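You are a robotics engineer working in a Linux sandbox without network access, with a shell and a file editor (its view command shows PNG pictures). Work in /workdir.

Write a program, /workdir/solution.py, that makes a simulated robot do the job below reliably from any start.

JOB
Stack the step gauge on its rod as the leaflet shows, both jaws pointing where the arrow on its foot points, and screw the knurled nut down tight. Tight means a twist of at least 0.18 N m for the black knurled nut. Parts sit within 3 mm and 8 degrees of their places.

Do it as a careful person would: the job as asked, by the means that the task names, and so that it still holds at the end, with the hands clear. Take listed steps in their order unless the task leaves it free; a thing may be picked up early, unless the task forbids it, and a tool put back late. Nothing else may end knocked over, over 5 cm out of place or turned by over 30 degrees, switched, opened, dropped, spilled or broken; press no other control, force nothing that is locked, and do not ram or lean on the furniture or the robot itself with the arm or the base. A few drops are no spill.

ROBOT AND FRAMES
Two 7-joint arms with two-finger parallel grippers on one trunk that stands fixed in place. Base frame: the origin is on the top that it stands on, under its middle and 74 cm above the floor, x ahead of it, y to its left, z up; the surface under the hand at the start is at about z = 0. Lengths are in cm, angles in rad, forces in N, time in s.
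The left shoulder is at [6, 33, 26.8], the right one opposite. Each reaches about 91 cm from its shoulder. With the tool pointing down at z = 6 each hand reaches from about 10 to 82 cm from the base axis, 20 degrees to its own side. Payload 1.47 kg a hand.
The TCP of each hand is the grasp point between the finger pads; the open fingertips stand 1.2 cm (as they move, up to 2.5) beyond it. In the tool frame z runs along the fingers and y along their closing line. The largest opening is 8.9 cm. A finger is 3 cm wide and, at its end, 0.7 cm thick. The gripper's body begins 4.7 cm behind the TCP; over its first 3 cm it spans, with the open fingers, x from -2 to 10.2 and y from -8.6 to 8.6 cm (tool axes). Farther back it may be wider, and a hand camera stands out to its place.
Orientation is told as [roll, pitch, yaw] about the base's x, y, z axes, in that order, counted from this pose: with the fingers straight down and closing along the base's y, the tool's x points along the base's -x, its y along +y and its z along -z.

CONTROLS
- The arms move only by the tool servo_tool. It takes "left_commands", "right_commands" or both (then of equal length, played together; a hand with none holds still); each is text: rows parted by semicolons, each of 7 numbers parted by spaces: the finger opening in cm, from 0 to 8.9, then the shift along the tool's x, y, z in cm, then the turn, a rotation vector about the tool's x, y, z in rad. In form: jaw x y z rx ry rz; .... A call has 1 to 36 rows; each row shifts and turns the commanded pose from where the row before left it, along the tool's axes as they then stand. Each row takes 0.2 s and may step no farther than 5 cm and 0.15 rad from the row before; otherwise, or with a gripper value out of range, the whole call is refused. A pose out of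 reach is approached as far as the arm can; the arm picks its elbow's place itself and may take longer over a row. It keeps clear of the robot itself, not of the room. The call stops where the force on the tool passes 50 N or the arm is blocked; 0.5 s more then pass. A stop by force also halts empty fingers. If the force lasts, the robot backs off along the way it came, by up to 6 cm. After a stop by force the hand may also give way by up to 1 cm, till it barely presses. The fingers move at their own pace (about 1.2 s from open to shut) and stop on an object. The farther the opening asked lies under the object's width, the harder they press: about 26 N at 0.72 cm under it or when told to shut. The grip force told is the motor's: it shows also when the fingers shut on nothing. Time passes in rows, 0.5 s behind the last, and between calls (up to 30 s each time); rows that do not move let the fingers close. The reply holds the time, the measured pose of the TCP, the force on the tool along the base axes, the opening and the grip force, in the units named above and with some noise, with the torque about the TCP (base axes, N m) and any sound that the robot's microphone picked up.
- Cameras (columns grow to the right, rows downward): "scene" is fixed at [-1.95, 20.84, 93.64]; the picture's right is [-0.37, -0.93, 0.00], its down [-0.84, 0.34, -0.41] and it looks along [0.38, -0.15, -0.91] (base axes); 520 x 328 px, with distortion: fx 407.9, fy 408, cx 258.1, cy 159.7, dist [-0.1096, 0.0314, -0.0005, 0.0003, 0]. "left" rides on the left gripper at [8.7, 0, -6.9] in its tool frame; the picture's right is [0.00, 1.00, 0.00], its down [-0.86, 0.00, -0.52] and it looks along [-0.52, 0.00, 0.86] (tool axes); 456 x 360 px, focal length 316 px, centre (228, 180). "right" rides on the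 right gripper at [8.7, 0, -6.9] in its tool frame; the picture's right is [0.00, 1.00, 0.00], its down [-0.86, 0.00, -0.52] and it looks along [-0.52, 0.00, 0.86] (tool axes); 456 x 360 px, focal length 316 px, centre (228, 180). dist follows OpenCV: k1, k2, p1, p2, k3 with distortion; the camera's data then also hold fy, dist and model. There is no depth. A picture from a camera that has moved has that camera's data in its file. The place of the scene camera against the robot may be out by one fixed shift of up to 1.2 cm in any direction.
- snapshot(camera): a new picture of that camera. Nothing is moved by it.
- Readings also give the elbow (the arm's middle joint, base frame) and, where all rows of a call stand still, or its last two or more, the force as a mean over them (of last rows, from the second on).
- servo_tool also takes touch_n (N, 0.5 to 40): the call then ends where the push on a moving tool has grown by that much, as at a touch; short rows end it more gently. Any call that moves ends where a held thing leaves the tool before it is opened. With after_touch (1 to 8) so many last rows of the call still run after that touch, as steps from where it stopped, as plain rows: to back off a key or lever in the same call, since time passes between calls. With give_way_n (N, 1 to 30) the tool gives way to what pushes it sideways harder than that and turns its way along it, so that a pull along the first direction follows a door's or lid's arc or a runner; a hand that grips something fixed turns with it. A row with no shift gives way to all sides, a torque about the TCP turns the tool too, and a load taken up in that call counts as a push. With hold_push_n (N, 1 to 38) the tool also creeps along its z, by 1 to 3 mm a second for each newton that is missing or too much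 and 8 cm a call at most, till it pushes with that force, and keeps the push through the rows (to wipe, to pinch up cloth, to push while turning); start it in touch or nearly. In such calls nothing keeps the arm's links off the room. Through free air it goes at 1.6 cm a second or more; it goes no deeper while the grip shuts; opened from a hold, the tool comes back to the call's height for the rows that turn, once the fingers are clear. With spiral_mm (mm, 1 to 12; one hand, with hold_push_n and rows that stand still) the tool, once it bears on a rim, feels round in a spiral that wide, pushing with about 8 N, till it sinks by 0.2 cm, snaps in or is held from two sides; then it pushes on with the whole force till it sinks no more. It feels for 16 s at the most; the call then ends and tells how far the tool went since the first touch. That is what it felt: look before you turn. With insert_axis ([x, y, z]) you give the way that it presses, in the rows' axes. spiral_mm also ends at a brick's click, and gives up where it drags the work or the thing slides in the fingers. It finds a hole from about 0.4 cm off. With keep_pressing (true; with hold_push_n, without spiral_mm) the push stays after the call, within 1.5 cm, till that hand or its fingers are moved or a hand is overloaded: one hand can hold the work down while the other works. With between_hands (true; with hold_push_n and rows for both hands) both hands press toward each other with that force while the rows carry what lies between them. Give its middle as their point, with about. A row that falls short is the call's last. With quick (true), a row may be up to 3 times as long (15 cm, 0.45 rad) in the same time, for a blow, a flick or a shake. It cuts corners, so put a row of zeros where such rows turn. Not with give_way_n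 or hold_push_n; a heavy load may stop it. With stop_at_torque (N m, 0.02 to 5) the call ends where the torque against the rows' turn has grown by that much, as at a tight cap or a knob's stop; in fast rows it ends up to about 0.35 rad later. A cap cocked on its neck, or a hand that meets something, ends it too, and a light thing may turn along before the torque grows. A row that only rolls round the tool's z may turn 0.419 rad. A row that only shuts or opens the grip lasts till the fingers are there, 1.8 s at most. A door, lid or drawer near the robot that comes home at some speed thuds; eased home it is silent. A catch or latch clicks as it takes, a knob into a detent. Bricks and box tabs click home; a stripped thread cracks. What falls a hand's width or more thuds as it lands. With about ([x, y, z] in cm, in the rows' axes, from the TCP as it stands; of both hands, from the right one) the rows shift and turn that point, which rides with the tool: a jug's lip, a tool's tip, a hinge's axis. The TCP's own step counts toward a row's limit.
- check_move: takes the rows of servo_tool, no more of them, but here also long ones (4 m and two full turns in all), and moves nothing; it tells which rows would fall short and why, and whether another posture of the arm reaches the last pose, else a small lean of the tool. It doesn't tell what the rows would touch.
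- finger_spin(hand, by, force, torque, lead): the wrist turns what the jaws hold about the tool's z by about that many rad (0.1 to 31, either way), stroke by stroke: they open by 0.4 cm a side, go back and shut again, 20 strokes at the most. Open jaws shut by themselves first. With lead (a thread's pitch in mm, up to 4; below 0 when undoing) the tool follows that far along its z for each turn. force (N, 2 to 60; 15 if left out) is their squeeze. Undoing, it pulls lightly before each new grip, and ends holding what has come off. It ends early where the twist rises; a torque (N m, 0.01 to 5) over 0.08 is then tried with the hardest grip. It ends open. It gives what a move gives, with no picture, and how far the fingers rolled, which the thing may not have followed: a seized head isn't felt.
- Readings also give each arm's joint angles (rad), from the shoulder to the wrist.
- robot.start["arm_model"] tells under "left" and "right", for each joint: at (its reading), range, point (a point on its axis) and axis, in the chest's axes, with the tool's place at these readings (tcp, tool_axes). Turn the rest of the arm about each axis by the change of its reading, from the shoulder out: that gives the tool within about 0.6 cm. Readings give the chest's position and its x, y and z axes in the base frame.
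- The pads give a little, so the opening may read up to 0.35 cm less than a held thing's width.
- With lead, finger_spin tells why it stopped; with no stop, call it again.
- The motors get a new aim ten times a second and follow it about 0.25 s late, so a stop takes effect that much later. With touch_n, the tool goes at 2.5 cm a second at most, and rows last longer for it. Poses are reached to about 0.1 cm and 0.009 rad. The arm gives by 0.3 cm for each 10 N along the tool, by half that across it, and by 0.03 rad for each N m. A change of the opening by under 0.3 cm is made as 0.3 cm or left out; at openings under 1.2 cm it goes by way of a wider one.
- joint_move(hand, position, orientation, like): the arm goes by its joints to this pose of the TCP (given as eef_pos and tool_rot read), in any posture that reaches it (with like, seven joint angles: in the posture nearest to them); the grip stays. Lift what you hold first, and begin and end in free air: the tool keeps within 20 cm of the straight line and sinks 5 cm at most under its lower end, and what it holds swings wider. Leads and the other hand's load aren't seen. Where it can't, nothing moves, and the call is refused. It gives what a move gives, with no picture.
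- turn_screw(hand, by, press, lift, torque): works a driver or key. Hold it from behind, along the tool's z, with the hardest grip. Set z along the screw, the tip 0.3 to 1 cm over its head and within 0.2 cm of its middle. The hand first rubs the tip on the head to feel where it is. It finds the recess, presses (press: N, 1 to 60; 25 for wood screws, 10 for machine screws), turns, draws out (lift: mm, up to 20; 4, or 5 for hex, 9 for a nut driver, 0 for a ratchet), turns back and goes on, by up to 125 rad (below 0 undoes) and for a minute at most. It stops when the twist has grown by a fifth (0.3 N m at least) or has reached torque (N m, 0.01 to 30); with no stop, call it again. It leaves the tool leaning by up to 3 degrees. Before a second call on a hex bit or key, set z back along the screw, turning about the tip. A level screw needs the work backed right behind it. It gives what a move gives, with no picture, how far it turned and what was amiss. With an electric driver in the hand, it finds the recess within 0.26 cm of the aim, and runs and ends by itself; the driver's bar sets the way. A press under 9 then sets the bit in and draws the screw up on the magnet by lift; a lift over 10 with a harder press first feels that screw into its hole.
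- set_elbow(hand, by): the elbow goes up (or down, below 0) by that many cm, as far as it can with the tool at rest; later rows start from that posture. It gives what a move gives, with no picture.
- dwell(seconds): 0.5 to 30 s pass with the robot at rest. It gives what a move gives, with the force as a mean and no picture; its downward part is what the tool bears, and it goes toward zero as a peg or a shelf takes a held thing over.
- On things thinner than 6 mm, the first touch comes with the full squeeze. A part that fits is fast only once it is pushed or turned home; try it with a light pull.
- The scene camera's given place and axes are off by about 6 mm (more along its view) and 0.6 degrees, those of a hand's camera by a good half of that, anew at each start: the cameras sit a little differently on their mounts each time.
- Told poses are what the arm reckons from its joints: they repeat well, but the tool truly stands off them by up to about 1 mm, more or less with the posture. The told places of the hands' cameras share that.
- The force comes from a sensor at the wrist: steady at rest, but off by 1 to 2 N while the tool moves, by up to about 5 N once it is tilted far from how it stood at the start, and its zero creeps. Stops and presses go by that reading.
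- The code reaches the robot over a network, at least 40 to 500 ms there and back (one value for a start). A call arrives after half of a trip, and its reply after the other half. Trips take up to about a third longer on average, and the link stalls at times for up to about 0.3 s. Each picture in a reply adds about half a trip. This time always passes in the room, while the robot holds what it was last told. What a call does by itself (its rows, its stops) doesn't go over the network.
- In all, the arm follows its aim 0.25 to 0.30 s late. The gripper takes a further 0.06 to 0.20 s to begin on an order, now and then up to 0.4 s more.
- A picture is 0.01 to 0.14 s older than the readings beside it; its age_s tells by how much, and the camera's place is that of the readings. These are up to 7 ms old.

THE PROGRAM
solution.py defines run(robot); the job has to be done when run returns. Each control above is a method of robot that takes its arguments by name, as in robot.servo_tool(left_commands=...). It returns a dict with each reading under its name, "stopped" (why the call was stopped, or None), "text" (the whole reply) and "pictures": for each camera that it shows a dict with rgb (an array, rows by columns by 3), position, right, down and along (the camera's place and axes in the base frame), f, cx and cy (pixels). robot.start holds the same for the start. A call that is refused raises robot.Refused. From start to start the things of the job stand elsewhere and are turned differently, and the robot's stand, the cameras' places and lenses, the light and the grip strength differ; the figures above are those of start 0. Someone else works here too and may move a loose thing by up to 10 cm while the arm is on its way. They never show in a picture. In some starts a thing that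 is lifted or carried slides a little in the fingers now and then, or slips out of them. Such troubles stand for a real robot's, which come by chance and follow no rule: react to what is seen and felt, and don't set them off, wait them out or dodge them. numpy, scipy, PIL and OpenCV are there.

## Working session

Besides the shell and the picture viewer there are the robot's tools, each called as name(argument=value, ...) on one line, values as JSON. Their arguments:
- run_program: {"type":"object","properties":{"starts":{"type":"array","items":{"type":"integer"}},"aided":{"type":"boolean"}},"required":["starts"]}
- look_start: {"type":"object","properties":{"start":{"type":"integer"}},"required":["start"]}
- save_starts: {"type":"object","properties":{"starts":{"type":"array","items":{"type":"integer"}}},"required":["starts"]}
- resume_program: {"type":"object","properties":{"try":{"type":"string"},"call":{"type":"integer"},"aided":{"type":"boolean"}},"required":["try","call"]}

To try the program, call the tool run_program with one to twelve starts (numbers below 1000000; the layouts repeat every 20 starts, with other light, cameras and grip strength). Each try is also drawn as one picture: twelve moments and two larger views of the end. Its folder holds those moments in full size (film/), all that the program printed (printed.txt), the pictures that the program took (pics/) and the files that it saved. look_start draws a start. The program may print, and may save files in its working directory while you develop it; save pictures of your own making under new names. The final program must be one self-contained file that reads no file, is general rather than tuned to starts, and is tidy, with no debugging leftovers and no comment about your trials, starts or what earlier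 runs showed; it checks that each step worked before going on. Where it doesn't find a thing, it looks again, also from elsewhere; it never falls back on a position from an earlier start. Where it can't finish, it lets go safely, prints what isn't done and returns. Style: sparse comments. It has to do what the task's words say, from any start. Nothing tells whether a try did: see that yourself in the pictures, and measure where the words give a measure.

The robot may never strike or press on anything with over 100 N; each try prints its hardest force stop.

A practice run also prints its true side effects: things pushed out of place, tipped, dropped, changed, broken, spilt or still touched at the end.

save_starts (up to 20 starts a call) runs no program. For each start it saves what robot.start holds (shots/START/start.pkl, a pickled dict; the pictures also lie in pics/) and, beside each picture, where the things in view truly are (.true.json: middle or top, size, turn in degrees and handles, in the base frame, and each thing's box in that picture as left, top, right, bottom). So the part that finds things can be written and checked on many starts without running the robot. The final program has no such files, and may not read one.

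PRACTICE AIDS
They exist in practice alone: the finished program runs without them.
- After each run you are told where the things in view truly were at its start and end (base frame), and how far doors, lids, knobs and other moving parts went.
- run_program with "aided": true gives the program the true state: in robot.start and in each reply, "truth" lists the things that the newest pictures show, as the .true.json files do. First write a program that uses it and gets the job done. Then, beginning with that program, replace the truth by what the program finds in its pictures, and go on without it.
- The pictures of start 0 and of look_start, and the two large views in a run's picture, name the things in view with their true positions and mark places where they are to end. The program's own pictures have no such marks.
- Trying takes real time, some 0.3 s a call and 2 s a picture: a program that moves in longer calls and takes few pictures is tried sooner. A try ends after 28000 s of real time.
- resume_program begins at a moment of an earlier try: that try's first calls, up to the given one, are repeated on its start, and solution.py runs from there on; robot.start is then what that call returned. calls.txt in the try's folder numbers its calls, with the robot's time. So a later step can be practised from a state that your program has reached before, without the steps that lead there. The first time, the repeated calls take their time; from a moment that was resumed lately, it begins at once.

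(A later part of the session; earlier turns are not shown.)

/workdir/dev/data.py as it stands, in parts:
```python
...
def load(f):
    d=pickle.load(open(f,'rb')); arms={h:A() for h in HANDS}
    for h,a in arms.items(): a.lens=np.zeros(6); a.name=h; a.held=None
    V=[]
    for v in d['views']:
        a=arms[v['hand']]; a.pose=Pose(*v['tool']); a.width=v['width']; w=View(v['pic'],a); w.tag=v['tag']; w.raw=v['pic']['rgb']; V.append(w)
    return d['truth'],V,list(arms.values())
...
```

```bash
cd /workdir; cat src/30_arm.py src/35_rig.py
```

```text
# The robot

def fingertip(opening):
    """How far the fingertips stand beyond the TCP."""
    return np.sqrt(5.5 ** 2 - (opening / 2 - 0.9) ** 2) - 2.99


def finger_boxes(opening, wider=0.0):
    """The fingers, with the room that they sweep as they open wider."""
    tip, y, out = fingertip(opening), opening / 2, (opening + wider) / 2
    spans = []
    for side in (1, -1):
        spans += [[-1.55, 1.55, side * y, side * (out + 0.75), tip - 1.0, tip],
                  [-1.55, 1.55, side * y, side * (out + 1.45), tip - 4.0, tip - 1.0],
                  [-1.6, 1.6, side * (y + 0.1), side * (out + 2.7), tip - 5.6, tip - 4.0],
                  [-1.0, 1.0, side * (y + 0.1), side * max(out + 4.2, 6.0), -8.0, tip - 5.2]]
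    return Boxes.spanning(*spans)


def palm_boxes():
    body = Boxes.spanning([-2.4, 2.4, -5.0, 5.0, -6.0, -4.7], [-2.7, 2.7, -5.0, 5.0, -8.0, -6.0],
                          [-3.1, 3.1, -5.0, 5.0, -11.0, -8.0], [-3.8, 3.8, -4.8, 4.8, -18.0, -11.0],
                          [-5.8, -2.5, -1.9, 1.9, -11.8, -8.0])
    camera = Boxes([(9.1, 0, -8.0), (5.8, 0, -10.3)], [CAMERA_AXES, turn(-0.62 * Y)],
                   [(1.8, 1.6, 1.2), (3.4, 0.7, 0.6)])
    return body + camera


PALM = palm_boxes()
TRUNK = Boxes.spanning([-9, 7, -5, 5, 0, 14], [-6, 3, -4, 4, 0, 110])
BASES = TRUNK + Boxes.spanning([-2, 13.2, 26, 40, 0, 2], [-2, 13.2, -40, -26, 0, 2])
TABLE_LAYER = Boxes.spanning([-20, 90, -90, 90, 0, 4.2])


def hand_boxes(opening, wider=0.0):
    return finger_boxes(opening, wider) + PALM


def clearance(boxes, p, R, obstacles, within=2.0):
    """For boxes that ride with each of the poses p, R: the least gap to the obstacles and the table."""
    p, R = np.reshape(p, (-1, 3)), np.reshape(R, (-1, 3, 3))
    out = []
    for k in range(0, len(p), 500):
        c = boxes.c @ np.swapaxes(R[k:k + 500], 1, 2) + p[k:k + 500, None]
        placed = Boxes(c, R[k:k + 500, None] @ boxes.R, np.tile(boxes.half, (len(c), 1)))
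        low = placed.c[:, 2] - (np.abs(placed.R[:, 2]) * placed.half).sum(1)
        out.append(np.minimum(placed.gaps(obstacles, within), low).reshape(len(c), -1).min(1))
    return np.concatenate(out) if out else np.zeros(0)


class Arm:
    """Kinematics of one arm, and what it was last told."""

    def __init__(self, name, start):
        model, chest = start["arm_model"][name], Pose(start["chest position"], np.array(start["chest axes"]).T)
        self.name, self.side = name, 1 if name == "left" else -1
        self.zero = np.array(model["at"])
        self.low, self.high = np.array(model["range"]).T
        self.points, self.axes = chest(model["point"]), unit(np.array(model["axis"]) @ chest.R.T)
        self.tool = chest @ Pose(model["tcp"], turn(turn_of(np.array(model["tool_axes"]).T)))
        self.opening, self.held, self.grasp, self.span, self.rest = 8.9, None, None, 0.0, None
        self.lens = np.zeros(6)
        self.read(start)
        self.aim = self.pose

    def read(self, reply):
        n = self.name
        self.pose = Pose(reply[n + "_eef_pos"], Rotation.from_euler("xyz", reply[n + "_tool_rot"]).as_matrix() @ TOOL_DOWN)
        self.q = np.array(reply[n + "_joint angles"])
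        self.force, self.torque = np.array(reply[n + "_contact_force"]), np.array(reply[n + "_ft_torque"])
        self.width = reply[n + "_grip_width"]

    def forward(self, q):
        R, t, points, axes = np.eye(3), np.zeros(3), [], []
        for p, a, step in zip(self.points, self.axes, turn(self.axes * (q - self.zero)[:, None])):
            points.append(R @ p + t)
            axes.append(R @ a)
            t, R = t + R @ (p - step @ p), R @ step
        return Pose(t, R) @ self.tool, np.array(points), np.array(axes)

    def inverse(self, goal, q, elbow=None):
        """Joint angles for goal near q; with elbow given, the spare freedom seeks room to the joints' ends."""
        for i in range(60):
            pose, points, axes = self.forward(q)
            error = np.r_[(goal.p - pose.p) / 30, turn_of(goal.R @ pose.R.T)]
            J = np.r_[np.cross(axes, pose.p - points).T / 30, axes.T]
            back = J.T @ np.linalg.inv(J @ J.T + 1e-4 * np.eye(6))
            step = back @ error
            if elbow is not None and i < 45:
                wish = 0.8 * (np.maximum(self.low + 0.55 - q, 0) - np.maximum(q - self.high + 0.55, 0))
                wish[2] += 0.15 * (elbow - q[2])
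                wish[3] -= 0.5 * max(0.0, q[3] - 2.75)
                wish[4] -= 0.05 * q[4]
                step += wish - back @ (J @ wish)
            q = np.clip(q + step / max(1, np.abs(step).max() / 0.4), self.low, self.high)
            if np.abs(step).max() < 1e-3:
                break
        room = np.minimum(q - self.low, self.high - q)
        return q if np.abs(error).max() < 3e-3 and room.min() > 0.08 and room[6] > 0.15 else None

    def postures(self, goal):
        wrist = goal.p - 22 * goal.R[:, 2] - self.points[0]
        swing = -self.side * heading(wrist)
        for elbow in (0.0, -0.7, 0.7):
            seed = np.array([swing - 0.7 * elbow, -0.4, elbow, 2.3, 0, 1.3, 0])
            twist = turn_of(goal.R @ self.forward(seed)[0].R.T) @ self.forward(seed)[2][6]
            for last in (twist, twist - np.sign(twist) * 2 * np.pi):
                if abs(last) < 4.2:
                    q = self.inverse(goal, np.r_[seed[:6], np.clip(last, -2.8, 2.8)], elbow)
                    if q is not None:
                        yield q

    def legs(self, start, end):
        """Stops on the joints' way to end, between which the tool keeps near a straight line."""
        p = np.array([self.forward(q)[0].p for q in np.linspace(start, end, 7)])
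        if np.linalg.norm(p - np.linspace(p[0], p[-1], 7), axis=1).max() < 10 and p[:, 2].min() > p[::6, 2].min() - 2.5:
            return [end]
        return self.legs(start, (start + end) / 2) + self.legs((start + end) / 2, end)

    def links(self, q):
        """Balls that cover the arm: column and upper arm first, then forearm and wrist."""
        tool, p, a = self.forward(q)
        forearm = p[4] + 20 * a[4] * np.sign(a[4] @ (p[3] - p[4]))
        lines = [(p[0] * [1, 1, 0], p[0], 5, 6.5), (p[0], p[2], 5, 6.5), (p[3], forearm, 4, 6.5),
                 (forearm, p[4], 5, 5.5), (p[4] - 2.5 * a[5], p[4] + 2.5 * a[5], 2, 5.5),
                 (tool.p - 24 * tool.R[:, 2], tool.p - 18 * tool.R[:, 2], 3, 4.8)]
        return (np.concatenate([np.linspace(u, v, n) for u, v, n, _ in lines]),
                np.concatenate([np.full(n, r) for _, _, n, r in lines]))

    def boxes(self):
        if self.held:
            return hand_boxes(self.span) + self.held.solid.at(self.grasp)
        return hand_boxes(self.width)


def viewing_pose(target, azimuth, elevation, distance):
    """The tool pose whose camera looks at target."""
    R = turn(Z * azimuth) @ turn(Y * (elevation - rad(58.9))) @ TOOL_DOWN
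    return Pose(target - R @ (distance * CAMERA_AXES[:, 2] + CAMERA_AT), R)


class Unreachable(Trouble):
    """The arm cannot go there; it has touched nothing."""


class Rig:
    """Moves the arms, keeping them clear of each other and of what is known of the room."""

    def __init__(self, robot, obstacles):
        self.robot, self.obstacles = robot, obstacles
        self.arms = [Arm(name, robot.start) for name in HANDS]
        self.parked = set()

    def other(self, arm):
        return self.arms[arm is self.arms[0]]

    def call(self, control, **arguments):
        reply = getattr(self.robot, control)(**arguments)
        for arm in self.arms:
            arm.read(reply)
        return reply

    def elbow_room(self, arm, q, boxes, room, other_q):
        """The least gap of links and hand to the rest of the robot; zero if a link comes near the room."""
        balls, radii = arm.links(q)
        if (room.depth(balls[5:]) - radii[5:]).min() < 1.0 or (balls[5:, 2] - radii[5:]).min() < 1.0:
            return 0.0
        other, hand = self.other(arm), boxes.at(arm.forward(q)[0])
        far, far_radii = other.links(other_q)
        far_hand = other.boxes().at(other.forward(other_q)[0])
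        gaps = [hand.depth(balls[:9]) - radii[:9], hand.gaps(far_hand + TRUNK, 8), [12 * (3.35 - q[3])],
                np.linalg.norm(balls[-5:, None] - balls[:8], axis=2) - radii[-5:, None] - radii[:8] + 2.5,
                np.linalg.norm(balls[:, None] - far, axis=2) - radii[:, None] - far_radii,
                hand.depth(far) - far_radii, (far_hand + TRUNK).depth(balls[5:]) - radii[5:]]
        return min(np.min(g) for g in gaps)

    def posture(self, arm, goal, boxes, rise=np.zeros(3), need=5.5):
        """Joint angles for goal shifted by rise, from which the tool can go straight to goal."""
        room, other_q = self.obstacles(), self.rest(self.other(arm))[1]
        for q in arm.postures(goal):
            for share in np.linspace(0, 1, 1 + int(np.ceil(np.linalg.norm(rise) / 7))):
                q = arm.inverse(goal.shifted(share * rise), q)
                if q is None or self.elbow_room(arm, q, boxes, room, other_q) < need:
                    break
            else:
                return q
        return None

    def rest(self, arm):
        goal = Pose([24, arm.side * 60, 36], turn(Z * arm.side * 2.6) @ TOOL_DOWN)
        if arm.rest is None:
            arm.rest = next(arm.postures(goal))
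        return goal, arm.rest

    def park(self, arm):
        if arm not in self.parked:
            self.follow(arm, *self.rest(arm))
            self.parked.add(arm)

    def way_clear(self, arm, start, end, room):
        boxes, other_q = arm.boxes(), self.other(arm).q
        way = np.linspace(start, end, 3 + int(np.abs(end - start)[:6].max() / 0.03 + abs(end - start)[6] / 0.12))
        poses = [arm.forward(q)[0] for q in way]
        gaps = clearance(boxes, [t.p for t in poses], [t.R for t in poses], room, 3.0)
        if gaps.min() < min(2.5, gaps[0] - 0.2, gaps[-1] - 0.2):
            return False
        first, *between, last = [self.elbow_room(arm, q, boxes, room, other_q) for q in (start, *way[2:-1:4], end)]
        return min(between, default=9) > min(3.0, first - 0.5, last - 0.5)

    def follow(self, arm, goal, q):
        """Goes by the joints to goal; a long way leads up, across and down."""
        room, refusals = self.obstacles(), 0

        def above(joints, height):
            pose = arm.forward(joints)[0]
            return arm.inverse(pose.shifted(Z * max(0.0, height - pose.p[2])), joints)

        def routes():
            if np.linalg.norm(goal.p - arm.pose.p) < 15 and np.abs(q - arm.q)[:6].max() < 0.6:
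                yield [q]
            for height in (23, 29, 37, 19):
                yield [above(arm.q, height), above(q, height), q]
            yield [above(arm.q, 30), self.rest(arm)[1], above(q, 30), q]

        for route in routes():
            if any(r is None for r in route):
                continue
            ways = [(a, b) for a, b in zip([arm.q] + route, route) if np.abs(b - a).max() > 0.01]
            if all(self.way_clear(arm, a, b, room) for a, b in ways):
                try:
                    for joints in [stop for a, b in ways for stop in arm.legs(a, b)][:-1]:
                        self.jump(arm, arm.forward(joints)[0], joints)
                    return self.jump(arm, goal, q)
                except self.robot.Refused:
                    refusals += 1
                    if refusals > (4 if q is arm.rest else 1):
                        break
        raise Unreachable(f"no free way for the {arm.name} arm")

    def jump(self, arm, goal, q):
        angles = Rotation.from_matrix(goal.R @ TOOL_DOWN).as_euler("xyz")
        reply = self.call("joint_move", hand=arm.name, position=goal.p.tolist(), orientation=angles.tolist(),
                          like=q.tolist())
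        self.parked.discard(arm)
        arm.aim = goal
        if np.linalg.norm(arm.pose.p - goal.p) > 0.6:
            arm.aim = arm.pose
            raise Trouble(f"the {arm.name} arm fell short: {reply['stopped']}")

    def travel(self, arm, goal, q):
        self.park(self.other(arm))
        self.follow(arm, goal, q)

    def rows(self, arm, goal, step):
        shift, twist = goal.p - arm.aim.p, turn_of(arm.aim.R.T @ goal.R)
        n = int(np.clip(np.ceil(max(np.linalg.norm(shift) / step, np.linalg.norm(twist) / 0.1)), 1, 36))
        rows = [[arm.opening, *((arm.aim.R @ turn(twist * i / n)).T @ shift / n), *(twist / n)] for i in range(n)]
        return {arm.name + "_commands": "; ".join(" ".join(f"{v:.5f}" for v in row) for row in rows)}

    def slide(self, arm, goal, step=1.5, **options):
        """Moves the tool straight to goal; tells whether it got there."""
        self.parked.discard(arm)
        reply = self.call("servo_tool", **self.rows(arm, goal, step), **options)
        arrived = not reply["stopped"] and np.linalg.norm(arm.pose.p - goal.p) < 0.6
        arm.aim = goal if arrived else arm.pose
        return arrived

    def press(self, arm, goal):
        """Moves the tool a short way and returns the force at rest there."""
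        self.call("servo_tool", **self.rows(arm, goal, 0.3))
        arm.aim = goal
        return arm.force

    def grip(self, arm, opening):
        arm.opening = float(np.clip(opening, 0, 8.9))
        self.slide(arm, arm.aim)

    def picture(self, arm):
        return View(self.robot.snapshot(camera=arm.name)["pictures"][arm.name], arm)

    def look(self, arms, target, azimuth, elevation, distance, cover=Boxes()):
        """A picture of target from about the given side, or None if no hand can get there."""
        room, tries = self.obstacles(), 0
        changes = itertools.product((0, 0.25, -0.25, 0.5, -0.5, 0.8, -0.8), (0, 0.2, 0.4), (0, 4, 9), arms)
        for swing, steeper, farther, arm in sorted(changes, key=lambda c: abs(c[0]) + 1.5 * c[1] + 0.08 * c[2]
                                                   + 0.7 * arms.index(c[3])):
            goal, boxes = viewing_pose(target, azimuth + swing, elevation + steeper, distance + farther), arm.boxes()
            if elevation + steeper > 1.6 or clearance(boxes, goal.p, goal.R, room + TABLE_LAYER)[0] < 1.5:
                continue
            q = None if cover.hide(goal(CAMERA_AT), target[None])[0] else self.posture(arm, goal, boxes)
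            if q is not None and tries < 4:
                try:
                    self.travel(arm, goal, q)
                    return self.picture(arm)
                except Unreachable:
                    tries += 1
        return None
```

```bash
cd /workdir; cat src/40_plan.py src/50_job.py
```

```text
# Choosing grips. A grip is the pose of the tool in the part's frame.

LEAST_GAP = 0.14
RELEASE = 0.8
PICK_RISE = 6.0
ROD_RISE = 2.5


def pitch(R):
    """The lean of the tool about its closing line, above zero with the camera on the upper side."""
    return np.arctan2(R[..., 2, 0], -R[..., 2, 2])


def lean_cost(lean):
    return np.where(lean > 0, 0.6, 1.6) * lean ** 2


def pinches(part, up):
    """Ways to close on a part: line, width, and the middle and half sides of the patch that the pads may bear on."""
    top, zero = part.height / 2, np.zeros(3)
    if part.form == "block":
        return [(X, 2.4, zero, top * Z, 1.2 * Y), (Y, 2.4, zero, top * Z, 1.2 * X),
                (Z, part.height, zero, 1.2 * X, 1.2 * Y)]
    if part.form == "jaw":
        return [(Y, 2.4, -X, top * Z, 2.2 * X), (X, 6.4, -2 * X, top * Z, 0.6 * Y), (Z, 1.0, -1.6 * X, Y, 2.8 * X)]
    level = turn(Z * (heading(up) + np.pi / 2))
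    return [(level @ turn(Z * a) @ X, 2 * part.outline[0, 0], part.hub / 2 * Z, (top - part.hub / 2) * Z, zero)
            for a in np.arange(8) * np.pi / 8] + [(Z, part.height, zero, 0.65 * level @ Y, 0.65 * level @ X)]


def closing_lines(line, up, askew):
    """The pinch's own line; or level ones near it, to which the closing fingers turn the part."""
    if abs(line @ up) > (0.8 if askew else 0.6):
        return []
    level = unit(line - up * (line @ up))
    lines = [turn(up * a) @ level for a in rad([0, 7, -7, 14, -14])] if askew else [line]
    return lines + [-y for y in lines]


def crowding(span, p, R, room, least=LEAST_GAP):
    """Cost of the hand's nearness to things at these poses, infinite where it does not fit."""
    cost = np.full(len(p), np.inf)
    for w in np.unique(span):
        i = np.flatnonzero(span == w)
        i = i[clearance(hand_boxes(w, RELEASE), p[i], R[i], room, 0.2) > least]
        cost[i] = 3 * (0.7 - clearance(hand_boxes(w, RELEASE + 0.3), p[i] + 0.55 * Z, R[i], room, 0.7))
    return cost


class Grips:
    """Many grips on one part: tool poses, the part's width in them, the span that it needs before, and costs."""

    def __init__(self, part, p, R, width, span, cost):
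        self.part = part
        self.p, self.R, self.width, self.span, self.cost = map(np.array, (p, R, width, span, cost))

    def __getitem__(self, i):
        return Grips(self.part, self.p[i], self.R[i], self.width[i], self.span[i], self.cost[i])


def grips_on(thing, room, step, askew, spared):
    """All grips with which a hand fits round the part where it lies, opened less than usual by spared."""
    part, up = thing.kind, thing.pose.R[2]
    floor, rows = (part.corners @ up).min(), []
    grid = np.array(list(itertools.product(np.linspace(-0.9, 0.9, 10), np.linspace(-0.92, 0.92, 8))))
    sideways, heights = np.array(list(itertools.product(np.arange(-3.3, 3.31, step), (0.2, 0.4, 0.7, 1, 1.4, 1.8, 2.3)))).T
    for line, width, middle, u, v in pinches(part, up):
        area = 4 * np.linalg.norm(u) * (np.linalg.norm(v) or 0.8)
        patches = middle + grid @ [u, v] + np.array([line, -line])[:, None] * width / 2
        for y in closing_lines(line, up, askew):
            span = (round(max(width, np.ptp(patches @ y)), 1) if askew else width) - spared
            rising = unit(up - y * (y @ up))
            bulge = np.zeros(3) if v.any() else 0.3 * np.cross(y, Z)
            for z in turn(rad(np.arange(0, 360, 10))[:, None] * y) @ (up if askew else unit(u)):
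                x = np.cross(y, z)
                lean = np.arctan2(x @ up, -z @ up)
                if not (abs(lean) < rad(25) if askew else rad(-36) < lean < rad(66)):
                    continue
                tip = middle + sideways[:, None] * np.cross(y, rising)
                wanted = floor + heights + 1.55 * abs(x @ up) + width / 2 * abs(y @ up)
                tip = tip + ((wanted - tip @ up) / (rising @ up))[:, None] * rising
                across, along = ((patches @ axis)[:, None] - (tip @ axis)[:, None] for axis in (x, z))
                inside = (np.abs(across) < 1.45 - abs(bulge @ x)) & (along < -0.1 - abs(bulge @ z)) & (along > -3.6)
                hold = area * inside.mean(2).min(0)
                bearing = inside[0] @ (patches.mean(0)) / np.maximum(inside[0].sum(1), 1)[:, None]
                cost = 1.5 / np.maximum(hold, 0.1) + 0.3 * np.linalg.norm(bearing - 0.85 * part.middle, axis=1)
                cost += 0.15 * np.abs((middle - tip) @ x) + lean_cost(lean) + 4 * abs(y @ up)
                cost += 5 * np.linalg.norm(np.cross(y, line)) + 1.5 * (width > 5)
                rows += [(tip[i] - fingertip(width) * z, np.c_[x, y, z], width, span, cost[i])
                         for i in np.flatnonzero(hold > 0.55)]
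    if not rows:
        return None
    grips = Grips(part, *zip(*rows))
    grips.cost += crowding(grips.span, thing.pose(grips.p), thing.pose.R @ grips.R, room)
    return grips[np.isfinite(grips.cost)]


def mountings(grips, seat, room, least):
    """Cost, grip and tool pose for each way to bring the part to its seat on the rod."""
    part = grips.part
    turns = seat.R @ part.symmetries[::2 if part.form == "round" else 1]
    i, k = np.mgrid[:len(grips.p), :len(turns)].reshape(2, -1)
    p, R = seat.p + (turns[k] @ grips.p[i, :, None])[..., 0], turns[k] @ grips.R[i]
    cost = grips.cost[i] + pitch(R) ** 2
    usable = (np.abs(R[:, 2, 1]) < 0.05) & (np.abs(pitch(R)) < rad(38)) & (grips.width[i] < 3)
    if part is NUT:
        usable &= (np.abs(pitch(R)) < 0.08) & (np.linalg.norm(grips.p[i, :2], axis=1) < 0.45 - 2 * least)
    best = np.flatnonzero(usable)[np.argsort(cost[usable])][:8000]
    cost = cost[best] + crowding(grips.width[i[best]], p[best], R[best], room, least)
    return [(c, i[j], Pose(p[j], R[j])) for c, j in zip(cost, best) if np.isfinite(c)]


def layings(grips, loosely=False):
    """Cost, grip, tool pose and lie for each way to set the part down at the origin.

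    The lie is 0 for upright, 1 for on its side and 2 for upside down. Set down aslant, a part tips onto its face."""
    part, options = grips.part, []
    for lean, width in itertools.product(rad(np.arange(-30, 61, 10)), np.unique(grips.width)):
        R, i = TOOL_DOWN @ turn(lean * Y), np.flatnonzero(grips.width == width)
        lying = R @ np.swapaxes(grips.R[i], 1, 2)
        up = lying[:, 2]
        tilt = np.arccos(np.clip(up[:, 2] if part.hub else np.abs(up[:, 2]), -1, 1))
        lie = np.where(tilt < part.topple, 0, np.maximum(1, np.round(tilt / (np.pi / 2))))
        flank = {"block": np.abs(up[:, :2]).max(1), "jaw": np.abs(up[:, 1]), "round": np.sin(tilt)}[part.form]
        slant = np.where(lie == 1, np.arccos(np.minimum(flank, 1)), np.abs(tilt - lie * np.pi / 2))
        p = (lying @ (grips.p[i] - part.middle)[..., None])[..., 0]
        p[:, 2] -= (up @ (part.corners - part.middle).T).min(1)
        drop = np.maximum(0.2 + 20 - clearance(hand_boxes(width, RELEASE), 20 * Z, R, Boxes(), 30)[0] - p[:, 2], 0)
        cost = grips.cost[i] + lean_cost(lean) + np.where(lie == 0, 3, 9) * slant + 4 * drop
        usable = loosely | np.where(lie == 0, drop < 0.9, (drop < 0.2) & (slant < 0.1))
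        options += [(cost[j], i[j], Pose(p[j] + drop[j] * Z, R), lie[j]) for j in np.flatnonzero(usable)]
    return options


def free_spots(near, arm, things, count=3):
    """Roomy places on the table or on a board for setting a part down."""
    grid = table_grid(np.arange(18, 56, 1.5), np.arange(-54, 55, 1.5), 0)
    boards = solids([t for t in things if t.kind is BOARD])
    on_board = boards.grown([-3.5, -3.5, 0]).depth(grid + Z) < 0
    low = solids([t for t in things if isinstance(t.kind, Part)]).depth(grid + Z)
    high = (solids([t for t in things if t.kind in (FOOT, LEAFLET)]) + BASES).depth(grid + Z)
    free = np.minimum(np.minimum(low, 0.7 * high), np.where(on_board, 9, boards.depth(grid + Z) + 1))
    reach = np.linalg.norm(grid[:, :2] - arm.points[0, :2], axis=1)
    merit = np.minimum(free, 8) - 0.05 * np.linalg.norm(grid - near, axis=1) - 0.3 * np.abs(reach - np.clip(reach, 38, 50))
    for _ in range(count):
        best = merit.argmax()
        yield grid[best] + BOARD_TOP * on_board[best] * Z
        merit[np.linalg.norm(grid - grid[best], axis=1) < 12] = -np.inf


def rise_of(tool):
    """The way up from a grip, in the plane of the pads."""
    return PICK_RISE * unit(Z - tool.R[:, 1] * tool.R[2, 1])


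def way_out_gap(boxes, tool, room):
    p = tool.p + np.linspace(0, 1, 9)[:, None] * rise_of(tool)
    return clearance(boxes, p, [tool.R] * len(p), room, 1.0).min()


class Target:
    """A tool pose for picking or placing, with the way up from it and the joint angles up there."""

    def __init__(self, arm, tool, rise, q, mounts=False):
        self.arm, self.tool, self.rise, self.q, self.mounts = arm, tool, rise, q, mounts


class Planner:
    """Finds grips and places for one part among the other things; seat is its place on the rod."""

    def __init__(self, rig, part, others, seat, worst_lie=2):
        self.rig, self.part, self.others, self.seat, self.worst_lie = rig, part, others, seat, worst_lie
        self.room, self.postures, self.spots = solids(others) + BASES, {}, {}

    def target(self, arm, tool, boxes, rise, need, mounts=False):
        key = (arm, need, *np.round(tool.R.ravel() * 4), *np.round(tool.p / 5))
        if self.postures.get(key, True) is not None:
            self.postures[key] = self.rig.posture(arm, tool, boxes, rise, need)
        return None if self.postures[key] is None else Target(arm, tool, rise, self.postures[key], mounts)

    def options(self, grips, arms, least, loosely=False):
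        """Grips with a use for them, the best first: onto the rod, else to a free place and nearer to upright."""
        uses = [(cost + 3 + 6 * lie + 20 * (lie > self.worst_lie), i, tool, False)
                for cost, i, tool, lie in layings(grips, loosely)]
        uses += [] if loosely else [(*m, True) for m in mountings(grips, self.seat, self.room, least)]
        hands = [(0.7 * rank + extra, arm, need) for rank, arm in enumerate(arms) for extra, need in ((0, 5.5), (2.5, 2.0))]
        for k in np.argsort(np.array([u[0] for u in uses])[:, None] + [h[0] for h in hands], axis=None):
            yield *uses[k // len(hands)][1:], *hands[k % len(hands)][1:]

    def place(self, grip, tool, mounts, arm, need, near):
        boxes = hand_boxes(grip.width, RELEASE) + self.part.solid.at(Pose(grip.p, grip.R).inverse())
        if mounts:
            return self.target(arm, tool, boxes, Z * (ROD_TOP + ROD_RISE + self.part.height / 2 - self.seat.p[2]), need, True)
        if arm not in self.spots:
            self.spots[arm] = list(free_spots(near.p, arm, self.others))
        yaws = heading(near.R[:, 1]) - np.pi / 2 + rad([0, 30, -30, 60, -60, 90, -90, 120, -120, 150, -150, 180])
        tools = [Pose(spot, turn(Z * yaw)) @ tool for spot in self.spots[arm] for yaw in yaws]
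        gaps = clearance(boxes, [t.p + 0.8 * Z for t in tools], [t.R for t in tools], self.room)
        targets = (self.target(arm, t, boxes, PICK_RISE * Z, need) for t, gap in zip(tools, gaps) if gap > 0.7)
        return next(filter(None, targets), None)

    def picks(self, thing):
        """Grips that the robot can reach and use, each with its target."""
        arms = sorted(self.rig.arms, key=lambda arm: arm.side * (self.seat.p[1] - thing.pose.p[1]))
        offered = set()
        for step, askew, spared in ((0.3, False, 0), (0.1, False, 0), (0.1, True, 0), (0.1, False, 0.35), (0.1, True, 0.35)):
            grips = grips_on(thing, self.room, step, askew, spared)
            for i, tool, mounts, arm, need in self.options(grips, arms, LEAST_GAP, askew) if grips else ():
                grip = grips[i]
                pick = thing.pose @ Pose(grip.p, grip.R)
                key = (arm, *np.round(pick.R.ravel() * 2))
                if key in offered:
                    continue
                target = self.target(arm, pick, hand_boxes(grip.span, 1.5), rise_of(pick), need)
                if (target and way_out_gap(hand_boxes(grip.span, RELEASE), pick, self.room) > LEAST_GAP
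                        and self.place(grip, tool, mounts, arm, need, pick)):
                    offered.add(key)
                    yield grip, target

    def places(self, arm):
        """Targets for the part as it sits in the hand."""
        grip = arm.grasp.inverse()
        grips = Grips(self.part, [grip.p], [grip.R], [arm.span], [arm.span], [0.0])
        for loosely in (False, True):
            for _, tool, mounts, _, need in self.options(grips, [arm], 0.02, loosely):
                target = self.place(grips[0], tool, mounts, arm, need, arm.pose)
                if target:
                    yield target


# The job

UNSEEN = Boxes.spanning([12, 70, -60, 60, 0, 16], [42, 80, -50, 50, 0, 27])
SQUEEZE = 0.8
TIGHT = 0.27


class Missing(Trouble):
    """A thing is not where it was last seen."""


def ways_of(shifts, turns=()):
    return np.array([[*s, 0, 0, 0] for s in shifts] + [[0, 0, 0, *t] for t in turns], float).T


class Job:
    def __init__(self, robot):
        self.rig = Rig(robot, lambda: solids(self.things()) if self.fixtures else UNSEEN)
        self.foot, self.fixtures, self.loose, self.done = None, [], [], 0

    def seat(self, index):
        below = sum(part.height for part in STACK[:index])
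        return self.foot.pose @ Pose([0, 0, PLATE_TOP + below + STACK[index].height / 2])

    def stack(self):
        return [Thing(STACK[i], self.seat(i)) for i in range(self.done)]

    def things(self, but=None):
        return [t for t in self.fixtures + self.stack() + self.loose if t is not but]

    def arms_for(self, point):
        return sorted(self.rig.arms, key=lambda arm: -arm.side * point[1])

    # Looking

    def round_about(self, point, turns, elevation, distance):
        arms = self.arms_for(point)
        azimuth = heading(point - arms[0].points[0])
        views = (self.rig.look(arms, point, azimuth + arms[0].side * k, rad(elevation), distance) for k in turns)
        return list(filter(None, views))

    def find_fixtures(self):
        views = []
        for x, azimuth in ((34, 0.0), (30, 0.7), (38, -0.7)):
            views += filter(None, (self.rig.look([arm], np.array([x, arm.side * 16, 0]), azimuth * arm.side, rad(78), 52)
                                   for arm in self.rig.arms[::-1]))
            if not views:
                continue
            foot = find_fixture(FOOT, views, np.arange(12, 48), np.arange(-26, 27), rad(np.arange(0, 360, 6)))
            leaflet = find_fixture(LEAFLET, views, np.arange(32, 58), np.arange(-28, 29), rad(np.arange(-110, -69, 2)))
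            boards = find_boards(views, [foot, leaflet])
            _log('fixtures', [round(t.score, 1) for t in (foot, leaflet, *boards)])  #D
            if foot.score > 10 and leaflet.score > 20 and min(b.score for b in boards) > 0.6:
                self.foot, self.fixtures = foot, [foot, leaflet, *boards]
                return views
        raise Trouble("the foot, the leaflet and the boards were not all found")

    def survey(self, wanted):
        """Finds the foot, the boards, the leaflet and the wanted parts anew."""
        views = self.find_fixtures()
        boards, near = self.fixtures[2:], []
        for arm, board in zip(self.arms_for(boards[0].pose.p), boards):
            views += self.round_about(board.pose.p + Z, (-0.8, 0.8, 2.35, -2.35), 66, 34)
            near += filter(None, (self.rig.look([arm], self.foot.pose.p + 8 * Z, heading(self.foot.pose.R[:, 1]) + k,
                                                rad(52), 24) for k in (-0.8, 0.8)))
        fit([self.foot, *boards], views + near, (10, 8, 6, 4, 3, 2, 2), hiders(self.stack()), self.rig.arms)
        _log('lens', [a.lens for a in self.rig.arms]); _cmp('survey', self.foot)  #D
        self.loose = find_parts(wanted, views, self.fixtures + self.stack())
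        for t in self.loose: _cmp('survey', t)  #D

    def inspect(self, thing):
        """Looks at a loose part closely from two sides, corrects its pose and returns the pictures."""
        others, spot = self.things(thing), np.array([*thing.middle[:2], BOARD_TOP])
        arms, cover, views = self.arms_for(spot), hiders(others), []
        points, easy = thing.pose(thing.kind.edges[:, :3]), heading(spot - arms[0].points[0]) + arms[0].side * 1.57

        def badness(azimuth):
            eye = viewing_pose(spot, azimuth, rad(60), 17)(CAMERA_AT)
            return cover.hide(eye, points).mean() + 0.06 * abs(abs(azimuth - easy) - 0.8)

        for azimuth in sorted(easy + np.arange(-3, 5) * np.pi / 4, key=badness):
            if len(views) < 2 and all(np.cos(heading(v.eye.R[:, 2]) - azimuth) < 0.5 for v in views):
                views += filter(None, [self.rig.look(arms, spot, azimuth, rad(60), 17, cover)])
        if not views:
            raise Trouble(f"no camera gets near the {thing.kind.name}")
        rivals = {t.kind for t in self.loose if (t.kind is JAW) == (thing.kind is JAW)}
        options = read_spot(spot, rivals, views, others)
        best = max(options.pop(thing.kind), refined(thing, views, others), key=lambda t: t.score)
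        _cmp('inspect', best, len(views), {k.name[:5]: round(t.score, 1) for k, t in options.items()})  #D
        if best.score < max([2.0] + [t.score - 1.5 for t in options.values()]) or best.share < 0.42:
            raise Missing(f"the {thing.kind.name} is not where it was")
        thing.pose = best.pose
        return views

    def feel_held(self, arm):
        if arm.width < arm.opening + 0.25:
            part, arm.held = arm.held, None
            raise Missing(f"the {part.name} is not in the fingers")

    def see_held(self, arm):
        """Takes a picture and measures from it how the part sits in the fingers."""
        self.feel_held(arm)
        view, tool = self.rig.picture(arm), arm.pose
        view.held = Boxes()
        kept = Thing(arm.held, tool @ arm.grasp, ways_of([tool.R @ arm.slack, tool.R[:, 1]]))
        free = Thing(arm.held, kept.pose, ways_of(tool.R.T, [tool.R[:, 1]]))
        _cmp('held prior', kept, frame=tool.R)  #D
        for thing in (kept, free):
            fit([thing], [view], (8, 6, 4, 3, 2, 1.5))
            thing.score, thing.share = evidence(thing, [view])
            _cmp('held fit', thing, 'rot %.1f' % np.degrees(turn_of(thing.pose.R @ (tool @ arm.grasp).R.T) @ tool.R[:, 1]), frame=tool.R)  #D
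        _keep(view, arm)  #D
        slid = (np.linalg.norm(free.pose.p - kept.pose.p) > 0.35 or np.linalg.norm(turn_of(free.pose.R @ kept.pose.R.T)) > 0.05)
        best = free if slid and free.score > kept.score + 0.5 else kept
        seen = tool.inverse() @ best.pose
        arm.grasp = seen.shifted(Y * (arm.grasp.p[1] - seen.p[1]))
        view.held = solids([best])
        return view

    # Handling

    def open_wide(self, arm):
        room = self.rig.obstacles()
        fitting = [w for w in (8.9, 7, 5) if clearance(hand_boxes(w), arm.pose.p, arm.pose.R, room)[0] > 0.6]
        self.rig.grip(arm, max(fitting + [arm.opening]))

    def pick(self, thing, views, grip, target):
        rig, arm, others = self.rig, target.arm, self.things(thing)
        room = solids(others)
        extra = max([RELEASE] + [e for e in (1.3, 1.9) if way_out_gap(hand_boxes(grip.span, e), target.tool, room) > 0.4])
        rig.grip(arm, grip.span + extra)
        rig.travel(arm, target.tool.shifted(target.rise), target.q)
        view = rig.picture(arm)
        again = refined(thing, views + [view], others)
        _cmp('hover', again, evidence(again, [view], hiders(others)))  #D
        if evidence(again, [view], hiders(others))[1] < 0.3:
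            raise Missing(f"the {thing.kind.name} is not where it was")
        thing.pose = again.pose
        tool = thing.pose @ Pose(grip.p, grip.R)
        above = tool.shifted(target.rise)
        rig.slide(arm, above)
        if not rig.slide(arm, tool, 0.4, touch_n=4) and np.linalg.norm(arm.pose.p - tool.p) > 0.25:
            rig.slide(arm, above)
            raise Trouble(f"the fingers met something on the way to the {thing.kind.name}")
        rig.grip(arm, grip.width - SQUEEZE)
        if arm.width < arm.opening + 0.25:
            rig.grip(arm, grip.span + extra)
            rig.slide(arm, above)
            raise Trouble(f"the fingers missed the {thing.kind.name}")
        self.loose.remove(thing)
        arm.held, arm.span = thing.kind, float(grip.width)
        arm.grasp = Pose(grip.p, grip.R).inverse().shifted((tool.p - arm.pose.p) @ arm.pose.R * [1, 0, 1])
        arm.slack = np.cross(Y, unit(target.rise) @ tool.R)
        rig.slide(arm, above, 1.0)

    def release(self, arm, rise):
        self.rig.grip(arm, arm.span + RELEASE)
        arm.held = None
        self.rig.slide(arm, arm.aim.shifted(rise), 1.2)
        self.open_wide(arm)

    def lay(self, target):
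        rig, arm, part = self.rig, target.arm, target.arm.held
        self.see_held(arm)
        low = target.tool.shifted(Z * (1.0 - clearance(arm.boxes(), target.tool.p, target.tool.R, Boxes(), 9)[0]
                                       + ground(self.fixtures[2:], (target.tool @ arm.grasp).p)))
        if rig.slide(arm, low, 0.5, touch_n=4):
            rig.slide(arm, low.shifted(-2.0 * Z), 0.07, touch_n=2.5)
        pose = arm.pose @ arm.grasp
        middle = pose(part.middle)
        self.loose.append(Thing(part, standing(part, laid_flat(part, pose.R), middle, ground(self.fixtures[2:], middle))))
        self.release(arm, target.rise)

    def mount(self, target):
        rig, arm, part = self.rig, target.arm, target.arm.held
        spin = self.seat(self.done).inverse() @ target.tool @ arm.grasp
        depth = ROD_TOP + part.height / 2 - self.seat(self.done).p[2]

        def tool_at(height):
            return (self.seat(self.done) @ spin @ arm.grasp.inverse()).shifted(height * Z)

        views = []
        for height in (1.0, 0.6):
            views.append(self.see_held(arm))
            fit([self.foot], views, (6, 4, 3, 2, 1.5), hiders(self.stack()))
            _cmp('foot', self.foot, evidence(self.foot, views[-1:], hiders(self.stack())), frame=arm.pose.R)  #D
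            rig.slide(arm, tool_at(depth + height), 0.5)
        _trials(self, arm, tool_at, depth)  #D
        zero, shift = rig.press(arm, arm.aim), np.zeros(3)
        height, shift = self.feel_down(arm, tool_at, zero, depth + 0.15, depth - 0.5, shift)
        if height > depth - 0.45:
            if part is NUT:
                return _nut(self, arm, tool_at)  #D
            rig.slide(arm, tool_at(depth + ROD_RISE))
            raise Trouble("not entered")
        if part is NUT:
            return _nut(self, arm, tool_at)  #D
        for height in np.linspace(height, 0.3, 1 + int(np.ceil((height - 0.3) / 2.5)))[1:]:
            rig.slide(arm, tool_at(height).shifted(shift), 0.4, touch_n=10)
            force = arm.force - zero
            _log('down %.1f' % height, force, shift, arm.pose.p - tool_at(height).p)  #D
            shift = shift + force * [1, 1, 0] / 70
        height, shift = self.feel_down(arm, tool_at, zero, 0.2, -0.6, shift, 1)
        _log('seated', height, arm.pose.p - tool_at(0).p); _probe(rig, arm, self)  #D
        self.done += 1
        self.release(arm, target.rise)

    def feel_down(self, arm, tool_at, zero, height, lowest, shift, patience=4):
        """Lowers the tool in small steps, giving way sideways, till it is at lowest or borne."""
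        borne = 0
        for _ in range(24):
            force = self.rig.press(arm, tool_at(height).shifted(shift)) - zero
            _log('  feel %.2f' % (height - lowest), force, shift, arm.pose.p - tool_at(height).p - shift)  #D
            side = force * [1, 1, 0]
            borne = borne + 1 if force[2] > 2.5 and (patience == 1 or np.linalg.norm(side) < 0.7) else 0
            if borne >= patience or (height <= lowest and force[2] < 2):
                break
            if np.linalg.norm(side) > 0.5:
                shift = shift + side / 70 + 0.02 * unit(side) * (force[2] > 1.5)
            height = max(lowest, height - np.clip((4.5 - force[2]) / 35, -0.1, 0.13))
        return height + max(0.0, force[2]) / 35, shift

    def add(self, part):
        """Brings the next part onto the rod, by way of a free place where it has to be turned or gripped anew."""
        worst_lie, count = 2, self.done
        for _ in range(8):
            try:
                if not any(t.kind is part for t in self.loose):
                    self.survey(STACK[self.done:])
                thing = min((t for t in self.loose if t.kind is part), key=lambda t: t.tilt, default=None)
                if thing is None:
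                    raise Trouble(f"the {part.name} was not found")
                views = self.inspect(thing)
                planner = Planner(self.rig, part, self.things(thing), self.seat(self.done), worst_lie)
                for grip, target in planner.picks(thing):
                    try:
                        _log('pick', part.name, target.arm.name, 'lean %.0f' % np.degrees(pitch(target.tool.R)), grip.p, grip.width, grip.span)  #D
                        self.pick(thing, views, grip, target)
                        break
                    except Unreachable:
                        continue
                else:
                    raise Trouble(f"no grip on the {part.name} was found")
                arm = target.arm
                self.see_held(arm)
                for target in planner.places(arm):
                    try:
                        _log('place', target.mounts, 'lean %.0f' % np.degrees(pitch(target.tool.R)), target.tool.p)  #D
                        self.rig.travel(arm, target.tool.shifted(target.rise), target.q)
                        break
                    except Unreachable:
                        continue
                if target.mounts:
                    return self.mount(target)
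                self.lay(target)
                worst_lie = round(self.loose[-1].tilt / (np.pi / 2)) - 1
            except Missing as trouble:
                _log('MISSING', trouble)  #D
                self.loose = [t for t in self.loose if t.kind is not part]
        raise Trouble(f"the {part.name} could not be stacked")


def run(robot):
    robot = Spy(robot)  #D
    job = Job(robot)
    for arm in job.rig.arms:
        job.rig.slide(arm, Pose([*arm.pose.p[:2], 38], arm.pose.R), 3)
    try:
        for part in STACK:
            job.add(part)
    except Trouble as trouble:
        print("Not done:", trouble)
    _log('END', job.done, _tm.process_time())  #D
```

```bash
cd /workdir; cat dev/spy.py dev/build.py dev/load.py dev/t_one.py dev/t_plan.py dev/pics.py
```

```text
import pickle as _pk, time as _tm, builtins as _bi, traceback as _tb
_logf=open('log.txt','w',buffering=1)
def _log(*a): _bi.print(*a,file=_logf)
np.set_printoptions(precision=2,suppress=True,linewidth=220,legacy='1.25')
_S={}
class Spy:
    def __init__(s,r): s.r=r; s.n=0; s.Refused=r.Refused; s.start=r.start; s.last=r.start; s.truth=r.start.get('truth'); _S['spy']=s
    def __getattr__(s,name):
        f=getattr(s.r,name)
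        def g(**k):
            h=k.get('hand') or k.get('camera') or ('left' if 'left_commands' in k else 'right' if 'right_commands' in k else _S.get('h','right')); _S['h']=h
            try: r=f(**k)
            except s.r.Refused as e:
                _log('  REFUSED',name,h,e,{a:np.round(b,3).tolist() for a,b in k.items() if a in('position','like')},'from',s.last[h+'_joint angles']); raise
            s.n+=1
            if name=='snapshot': _log('  #%d snapshot %s'%(s.n,h))
            elif 'time_s' in r:
                s.last=r
                _log('  #%d %.0fs %s %s'%(s.n,r['time_s'],name[:5],h[0]),r[h+'_eef_pos'],r[h+'_tool_rot'],'F',r[h+'_contact_force'],'T',r[h+'_ft_torque'],'w',r[h+'_grip_width'],r[h+'_grasp_force'],r['stopped'] or '',
                     {a:b for a,b in r.items() if not a.startswith(('left_','right_','chest','left joints','right joints')) and a not in('time_s','stopped','text','pictures','truth')} or '',
                     ('dq %.2f'%np.abs(np.array(k['like'])-r[h+'_joint angles']).max()) if 'like' in k else '')
            if r.get('truth'):
                names={t['name'] for t in r['truth']}
                s.truth=[t for t in (s.truth or []) if t['name'] not in names or ('jaw' in t['name'] and sum('jaw' in u['name'] for u in r['truth'])<2 and all(np.linalg.norm(np.subtract(t['centre'],u['centre']))>.05 for u in r['truth']))]+r['truth']
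            return r
        return g
def _truth(kind,p):
    w={'30':'tall','20':'white','15':'short','10':'carbide'}.get(kind.name[:2],kind.name)
    c=[t for t in (_S['spy'].truth or []) if w in t['name']]
    return min(c,key=lambda t:np.linalg.norm(p-t['centre'])) if c else None
def _cmp(tag,t,*more,frame=np.eye(3)):
    p=t.pose([0,0,7.3]) if t.kind is FOOT else t.middle
    g=_truth(t.kind,p)
    if g is None: return _log(tag,t.kind.name[:7],p,'t%.0f'%np.degrees(t.tilt) if t.kind is not FOOT else '','score %.1f %.2f'%(t.score,t.share),*more)
    _log(tag,t.kind.name[:7],'err',(p-g['centre'])@frame,('t%.1f/%.1f'%(np.degrees(t.tilt),g['tilt'])) if t.kind is not FOOT else 'yaw %.2f t%.1f'%((np.degrees(heading(t.pose.R[:,0]))-g['yaw']+180)%360-180,g['tilt']),'score %.1f %.2f'%(t.score,t.share),*more)
def _keep(view,arm):
    _S.setdefault('held',[]).append(dict(pic=_S['pic'],kind=STACK.index(arm.held),hand=arm.name,tool=(arm.pose.p,arm.pose.R),grasp=(arm.grasp.p,arm.grasp.R),slack=arm.slack,span=arm.span,width=arm.width,lens=arm.lens,truth=_S['spy'].truth,n=_S['spy'].n))
    _pk.dump(_S['held'],open('held.pkl','wb'))
_vi=View.__init__
def _vi2(s,p,a): _S['pic']=p; _vi(s,p,a)
View.__init__=_vi2
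def _probe(rig,arm,job):
    r=rig.call('dwell',seconds=.5); _S['spy'].snapshot(camera=arm.name)
    g=_truth(arm.held,arm.pose.p); f=_truth(FOOT,arm.pose.p)
    if g: _log('probe F',arm.force,'T',arm.torque,'part-foot',np.subtract(g['centre'],f['centre'])-[0,0,-7.3]-job.foot.pose.R@(arm.held.middle),'tilt',g['tilt'],'foot',f['centre'],f['yaw'],f['tilt'])
def _nut(job,arm,tool_at):
    rig=job.rig
    for k in range(4):
        r=rig.call('finger_spin',hand=arm.name,by=6.3*(1+k),force=15,torque=.27,lead=1.0); _log(r['text']); _probe(rig,arm,job)
def _trials(job,arm,tool_at,depth): pass
import glob,sys,re
final='final' in sys.argv
s=''.join(open(f).read() for f in sorted(glob.glob('/workdir/src/*.py')))
if final: s=''.join(l for l in s.splitlines(True) if not l.rstrip().endswith('#D'))
else: s+='\n'+open('/workdir/dev/spy.py').read()+''.join('\n'+open(f).read() for f in sys.argv[1:])
compile(s,'solution.py','exec'); open('/workdir/solution.py','w').write(s); print(len(s.splitlines()),'lines')
import glob,pickle,time,sys,re
sys.path.insert(0,'/workdir/dev')
for f in sorted(glob.glob('/workdir/src/*.py')): exec(compile(open(f).read(),f,'exec'))
np.set_printoptions(precision=2,suppress=True,linewidth=200)
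from sheet import sheet
exec(open('/workdir/dev/data.py').read())
PP={**pickle.load(open('/workdir/dev/parts0.pkl','rb')),**pickle.load(open('/workdir/dev/parts1.pkl','rb'))}
K={k.name:k for k in (FOOT,BOARD,LEAFLET)}
def world(n):
    f=[f for f in FILES if f[-12:-9]==str(n)][0]
    return f,[Thing(K[n],Pose(p,R)) for n,p,R in FIX[f]['things']],[Thing(STACK[i],Pose(p,R)) for i,p,R,_ in PP[f]]
exec(open('/workdir/dev/t_one.py').read())
class R_: pass
for f in FILES[int(sys.argv[1])::2]:
    r=R_(); r.start=pickle.load(open(f,'rb'))['start']
    _,th,loose=world(f[-12:-9]); placed=[]; z=2; line=''
    for kind in STACK:
        t=[t for t in loose if t.kind is kind][0]; loose.remove(t)
        seat=th[0].pose@Pose([0,0,z+kind.height/2]); z+=kind.height; worst=2; s=''; t0=time.time()
        for step in range(4):
            oth=th+loose+placed; rig=Rig(r,lambda:solids(oth))
            pl=Planner(rig,kind,oth,seat,worst); m=next(pl.picks(t),None)
            if m is None: s+=' NONE'; break
            grip,a=m; arm=a.arm; g=Pose(grip.p,grip.R).inverse(); arm.grasp=g; arm.span=float(grip.width); arm.pose=a.tool
            b=next(pl.places(arm),None)
            if b is None: s+=' NOPLACE'; break
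            P=b.tool@g
            s+=' | t%d %s w%.1f/%.1f %d>%d '%(np.degrees(t.tilt),arm.name[0],grip.width,grip.span,round(np.degrees(pitch(a.tool.R))),round(np.degrees(pitch(b.tool.R))))+('M' if b.mounts else '%s t%d dz%.1f'%(P.p[:2].round(),np.degrees(Thing(kind,P).tilt),P(kind.corners)[:,2].min()-ground(th[1:3],P.p)))
            if b.mounts: break
            t=Thing(kind,standing(kind,laid_flat(kind,P.R),P(kind.middle),ground(th[1:3],P(kind.middle)))); worst=round(t.tilt/(np.pi/2))-1
        if step or 'M' not in s or time.time()-t0>6 or ' t0 ' not in s: print(f[-12:-9],'%-7s'%kind.name[:7],s,'%.0fs'%(time.time()-t0),flush=True)
        placed.append(Thing(kind,seat))
import cv2,glob,sys,re
sys.path.insert(0,'/workdir/dev')
from sheet import sheet
d=sys.argv[1]; d=d if '/' in d else glob.glob('/workdir/runs/'+d+'*')[0]
ns=[int(m) for m in re.findall(r'#(\d+) snapshot',open(d+'/log.txt').read())]
fs=[f for f in sorted(glob.glob(d+'/pics/*.png'),key=lambda f:int(f.split('/')[-1].split('_')[0])) if not f.split('/')[-1].startswith('000')]
want=[int(a) for a in sys.argv[2:]]
ims=[cv2.putText(cv2.imread(fs[ns.index(n)]),str(n),(5,20),0,.7,(0,0,255),2) for n in want]
sheet(ims,min(3,len(ims)),'/workdir/v/a.png',1.3 if len(ims)>2 else 1.8)
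```

```bash
cd /workdir; ls runs | tail -30; ls runs/011_start113 runs/011_start113/film; ls shots | head -30; cat shots/0/pics/000_scene.true.json 2>/dev/null | head -c 3500
```

```text
003_start20
004_start40
005_start101
005_start102
006_start103
006_start104
006_start105
006_start106
006_start107
006_start108
006_start109
006_start110
006_start111
006_start112
006_start114
006_start118
007_start0
008_start0
009_start105
009_start115
009_start116
009_start119
010_start115
011_start105
011_start113
011_start115
011_start116
011_start117
011_start119
012_start113
runs/011_start113:
calls.txt
film
film.png
held.pkl
log.txt
pics
printed.txt
solution.py

runs/011_start113/film:
00_0s.png
01_12s.png
02_27s.png
03_42s.png
04_52s.png
05_64s.png
06_81s.png
07_93s.png
08_107s.png
09_119s.png
10_136s.png
11_149s.png
0
1
10
11
12
13
14
15
16
17
18
19
2
3
4
5
6
7
8
9
{"time_s": 0.0, "things": [{"name": "step gauge foot", "centre": [34.2, 10.4, 7.3], "size": [12.0, 8.5, 14.6], "yaw": -112.0, "tilt": 0, "foot_top_z": [0.0, 14.6], "box": [216, 149, 267, 193]}, {"name": "tall steel stacking block", "centre": [42.8, 42.4, 1.2], "size": [2.4, 2.4, 3.0], "yaw": -14.0, "tilt": 90, "foot_top_z": [0.0, 2.4], "box": [99, 184, 115, 198]}, {"name": "measuring jaw", "centre": [42.2, -16.3, 0.5], "size": [6.4, 2.4, 1.0], "yaw": 94.0, "tilt": 180, "foot_top_z": [0.0, 1.0], "box": [312, 108, 336, 123]}, {"name": "white ceramic stacking block", "centre": [33.7, 36.4, 2.8], "size": [2.4, 2.4, 2.0], "yaw": -25.0, "tilt": 0, "foot_top_z": [1.8, 3.8], "box": [132, 207, 146, 220]}, {"name": "grey carbide stacking block", "centre": [43.6, 25.3, 2.3], "size": [2.4, 2.4, 1.0], "yaw": 70.0, "tilt": 0, "foot_top_z": [1.8, 2.8], "box": [166, 157, 177, 168]}, {"name": "measuring jaw", "centre": [26.8, -10.4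, 2.3], "size": [6.4, 2.4, 1.0], "yaw": -85.0, "tilt": 0, "foot_top_z": [1.8, 2.8], "box": [319, 159, 346, 177]}, {"name": "short steel stacking block", "centre": [39.5, 32.5, 2.6], "size": [2.4, 2.4, 1.5], "yaw": -138.0, "tilt": 0, "foot_top_z": [1.8, 3.3], "box": [140, 179, 155, 194]}, {"name": "blue thrust collar", "centre": [31.5, -7.3, 2.3], "size": [2.2, 2.2, 1.0], "yaw": 97.0, "tilt": 0, "foot_top_z": [1.8, 2.8], "box": [308, 153, 317, 162]}, {"name": "black knurled nut", "centre": [33.0, -19.4, 2.6], "size": [2.8, 2.8, 1.6], "yaw": -156.0, "tilt": 0, "foot_top_z": [1.8, 3.4], "box": [347, 130, 360, 141]}, {"name": "grey step gauge board", "centre": [37.2, 30.3, 0.9], "size": [16.0, 16.0, 1.8], "yaw": -77.0, "tilt": 0, "foot_top_z": [0.0, 1.8], "box": [116, 152, 206, 240]}, {"name": "beige step gauge board", "centre": [31.5, -12.5, 0.9], "size": [16.0, 16.0, 1.8], "yaw": -85.0, "tilt": 0, "foot_top_z": [0.0, 1.8], "box": [287, 114, 374, 193]}, {"name": "step gauge leaflet", "centre": [59.0, 9.9, 13.3], "size": [42.0, 19.3, 26.5], "yaw": -88.0, "tilt": 0, "foot_top_z": [0.0, 26.5], "box": [109, -15, 295, 156]}]}
```

View /workdir/start0/pics/000_scene.png

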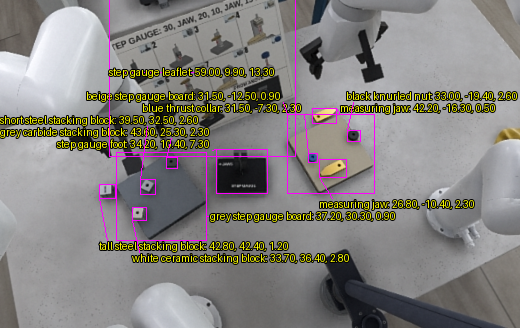

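```bash
cd /workdir; export OMP_NUM_THREADS=1; cat dev/sheet.py; ls shots/0/pics; python3 - <<'E'
import json,glob,collections
names=collections.defaultdict(list)
for s in range(20):
    for f in glob.glob(f'shots/{s}/pics/*.true.json'):
        for t in json.load(open(f))['things']:
            if not any(w in t['name'] for w in ('block','jaw','collar','nut','board','foot')):
                r=(s,tuple(t['centre']),tuple(t['size']),t['yaw'])
                if r not in names[t['name']]: names[t['name']].append(r)
for k,v in names.items():
    print(k)
    for r in v: print('   ',r)
E
```

```text
import sys,pickle,cv2,numpy as np
def sheet(ims,cols,out,scale=1.0):
    ims=[cv2.resize(i,None,fx=scale,fy=scale,interpolation=cv2.INTER_CUBIC) for i in ims]
    h=max(i.shape[0] for i in ims); w=max(i.shape[1] for i in ims)
    ims=[cv2.copyMakeBorder(i,0,h-i.shape[0],0,w-i.shape[1],0) for i in ims]
    while len(ims)%cols: ims.append(ims[0]*0)
    cv2.imwrite(out,np.vstack([np.hstack(ims[i:i+cols]) for i in range(0,len(ims),cols)]))
000_left.json
000_left.png
000_left.true.json
000_right.json
000_right.png
000_right.true.json
000_scene.json
000_scene.png
000_scene.true.jsonTraceback (most recent call last):
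  File "<stdin>", line 7, in <module>
KeyError: 'size'
```

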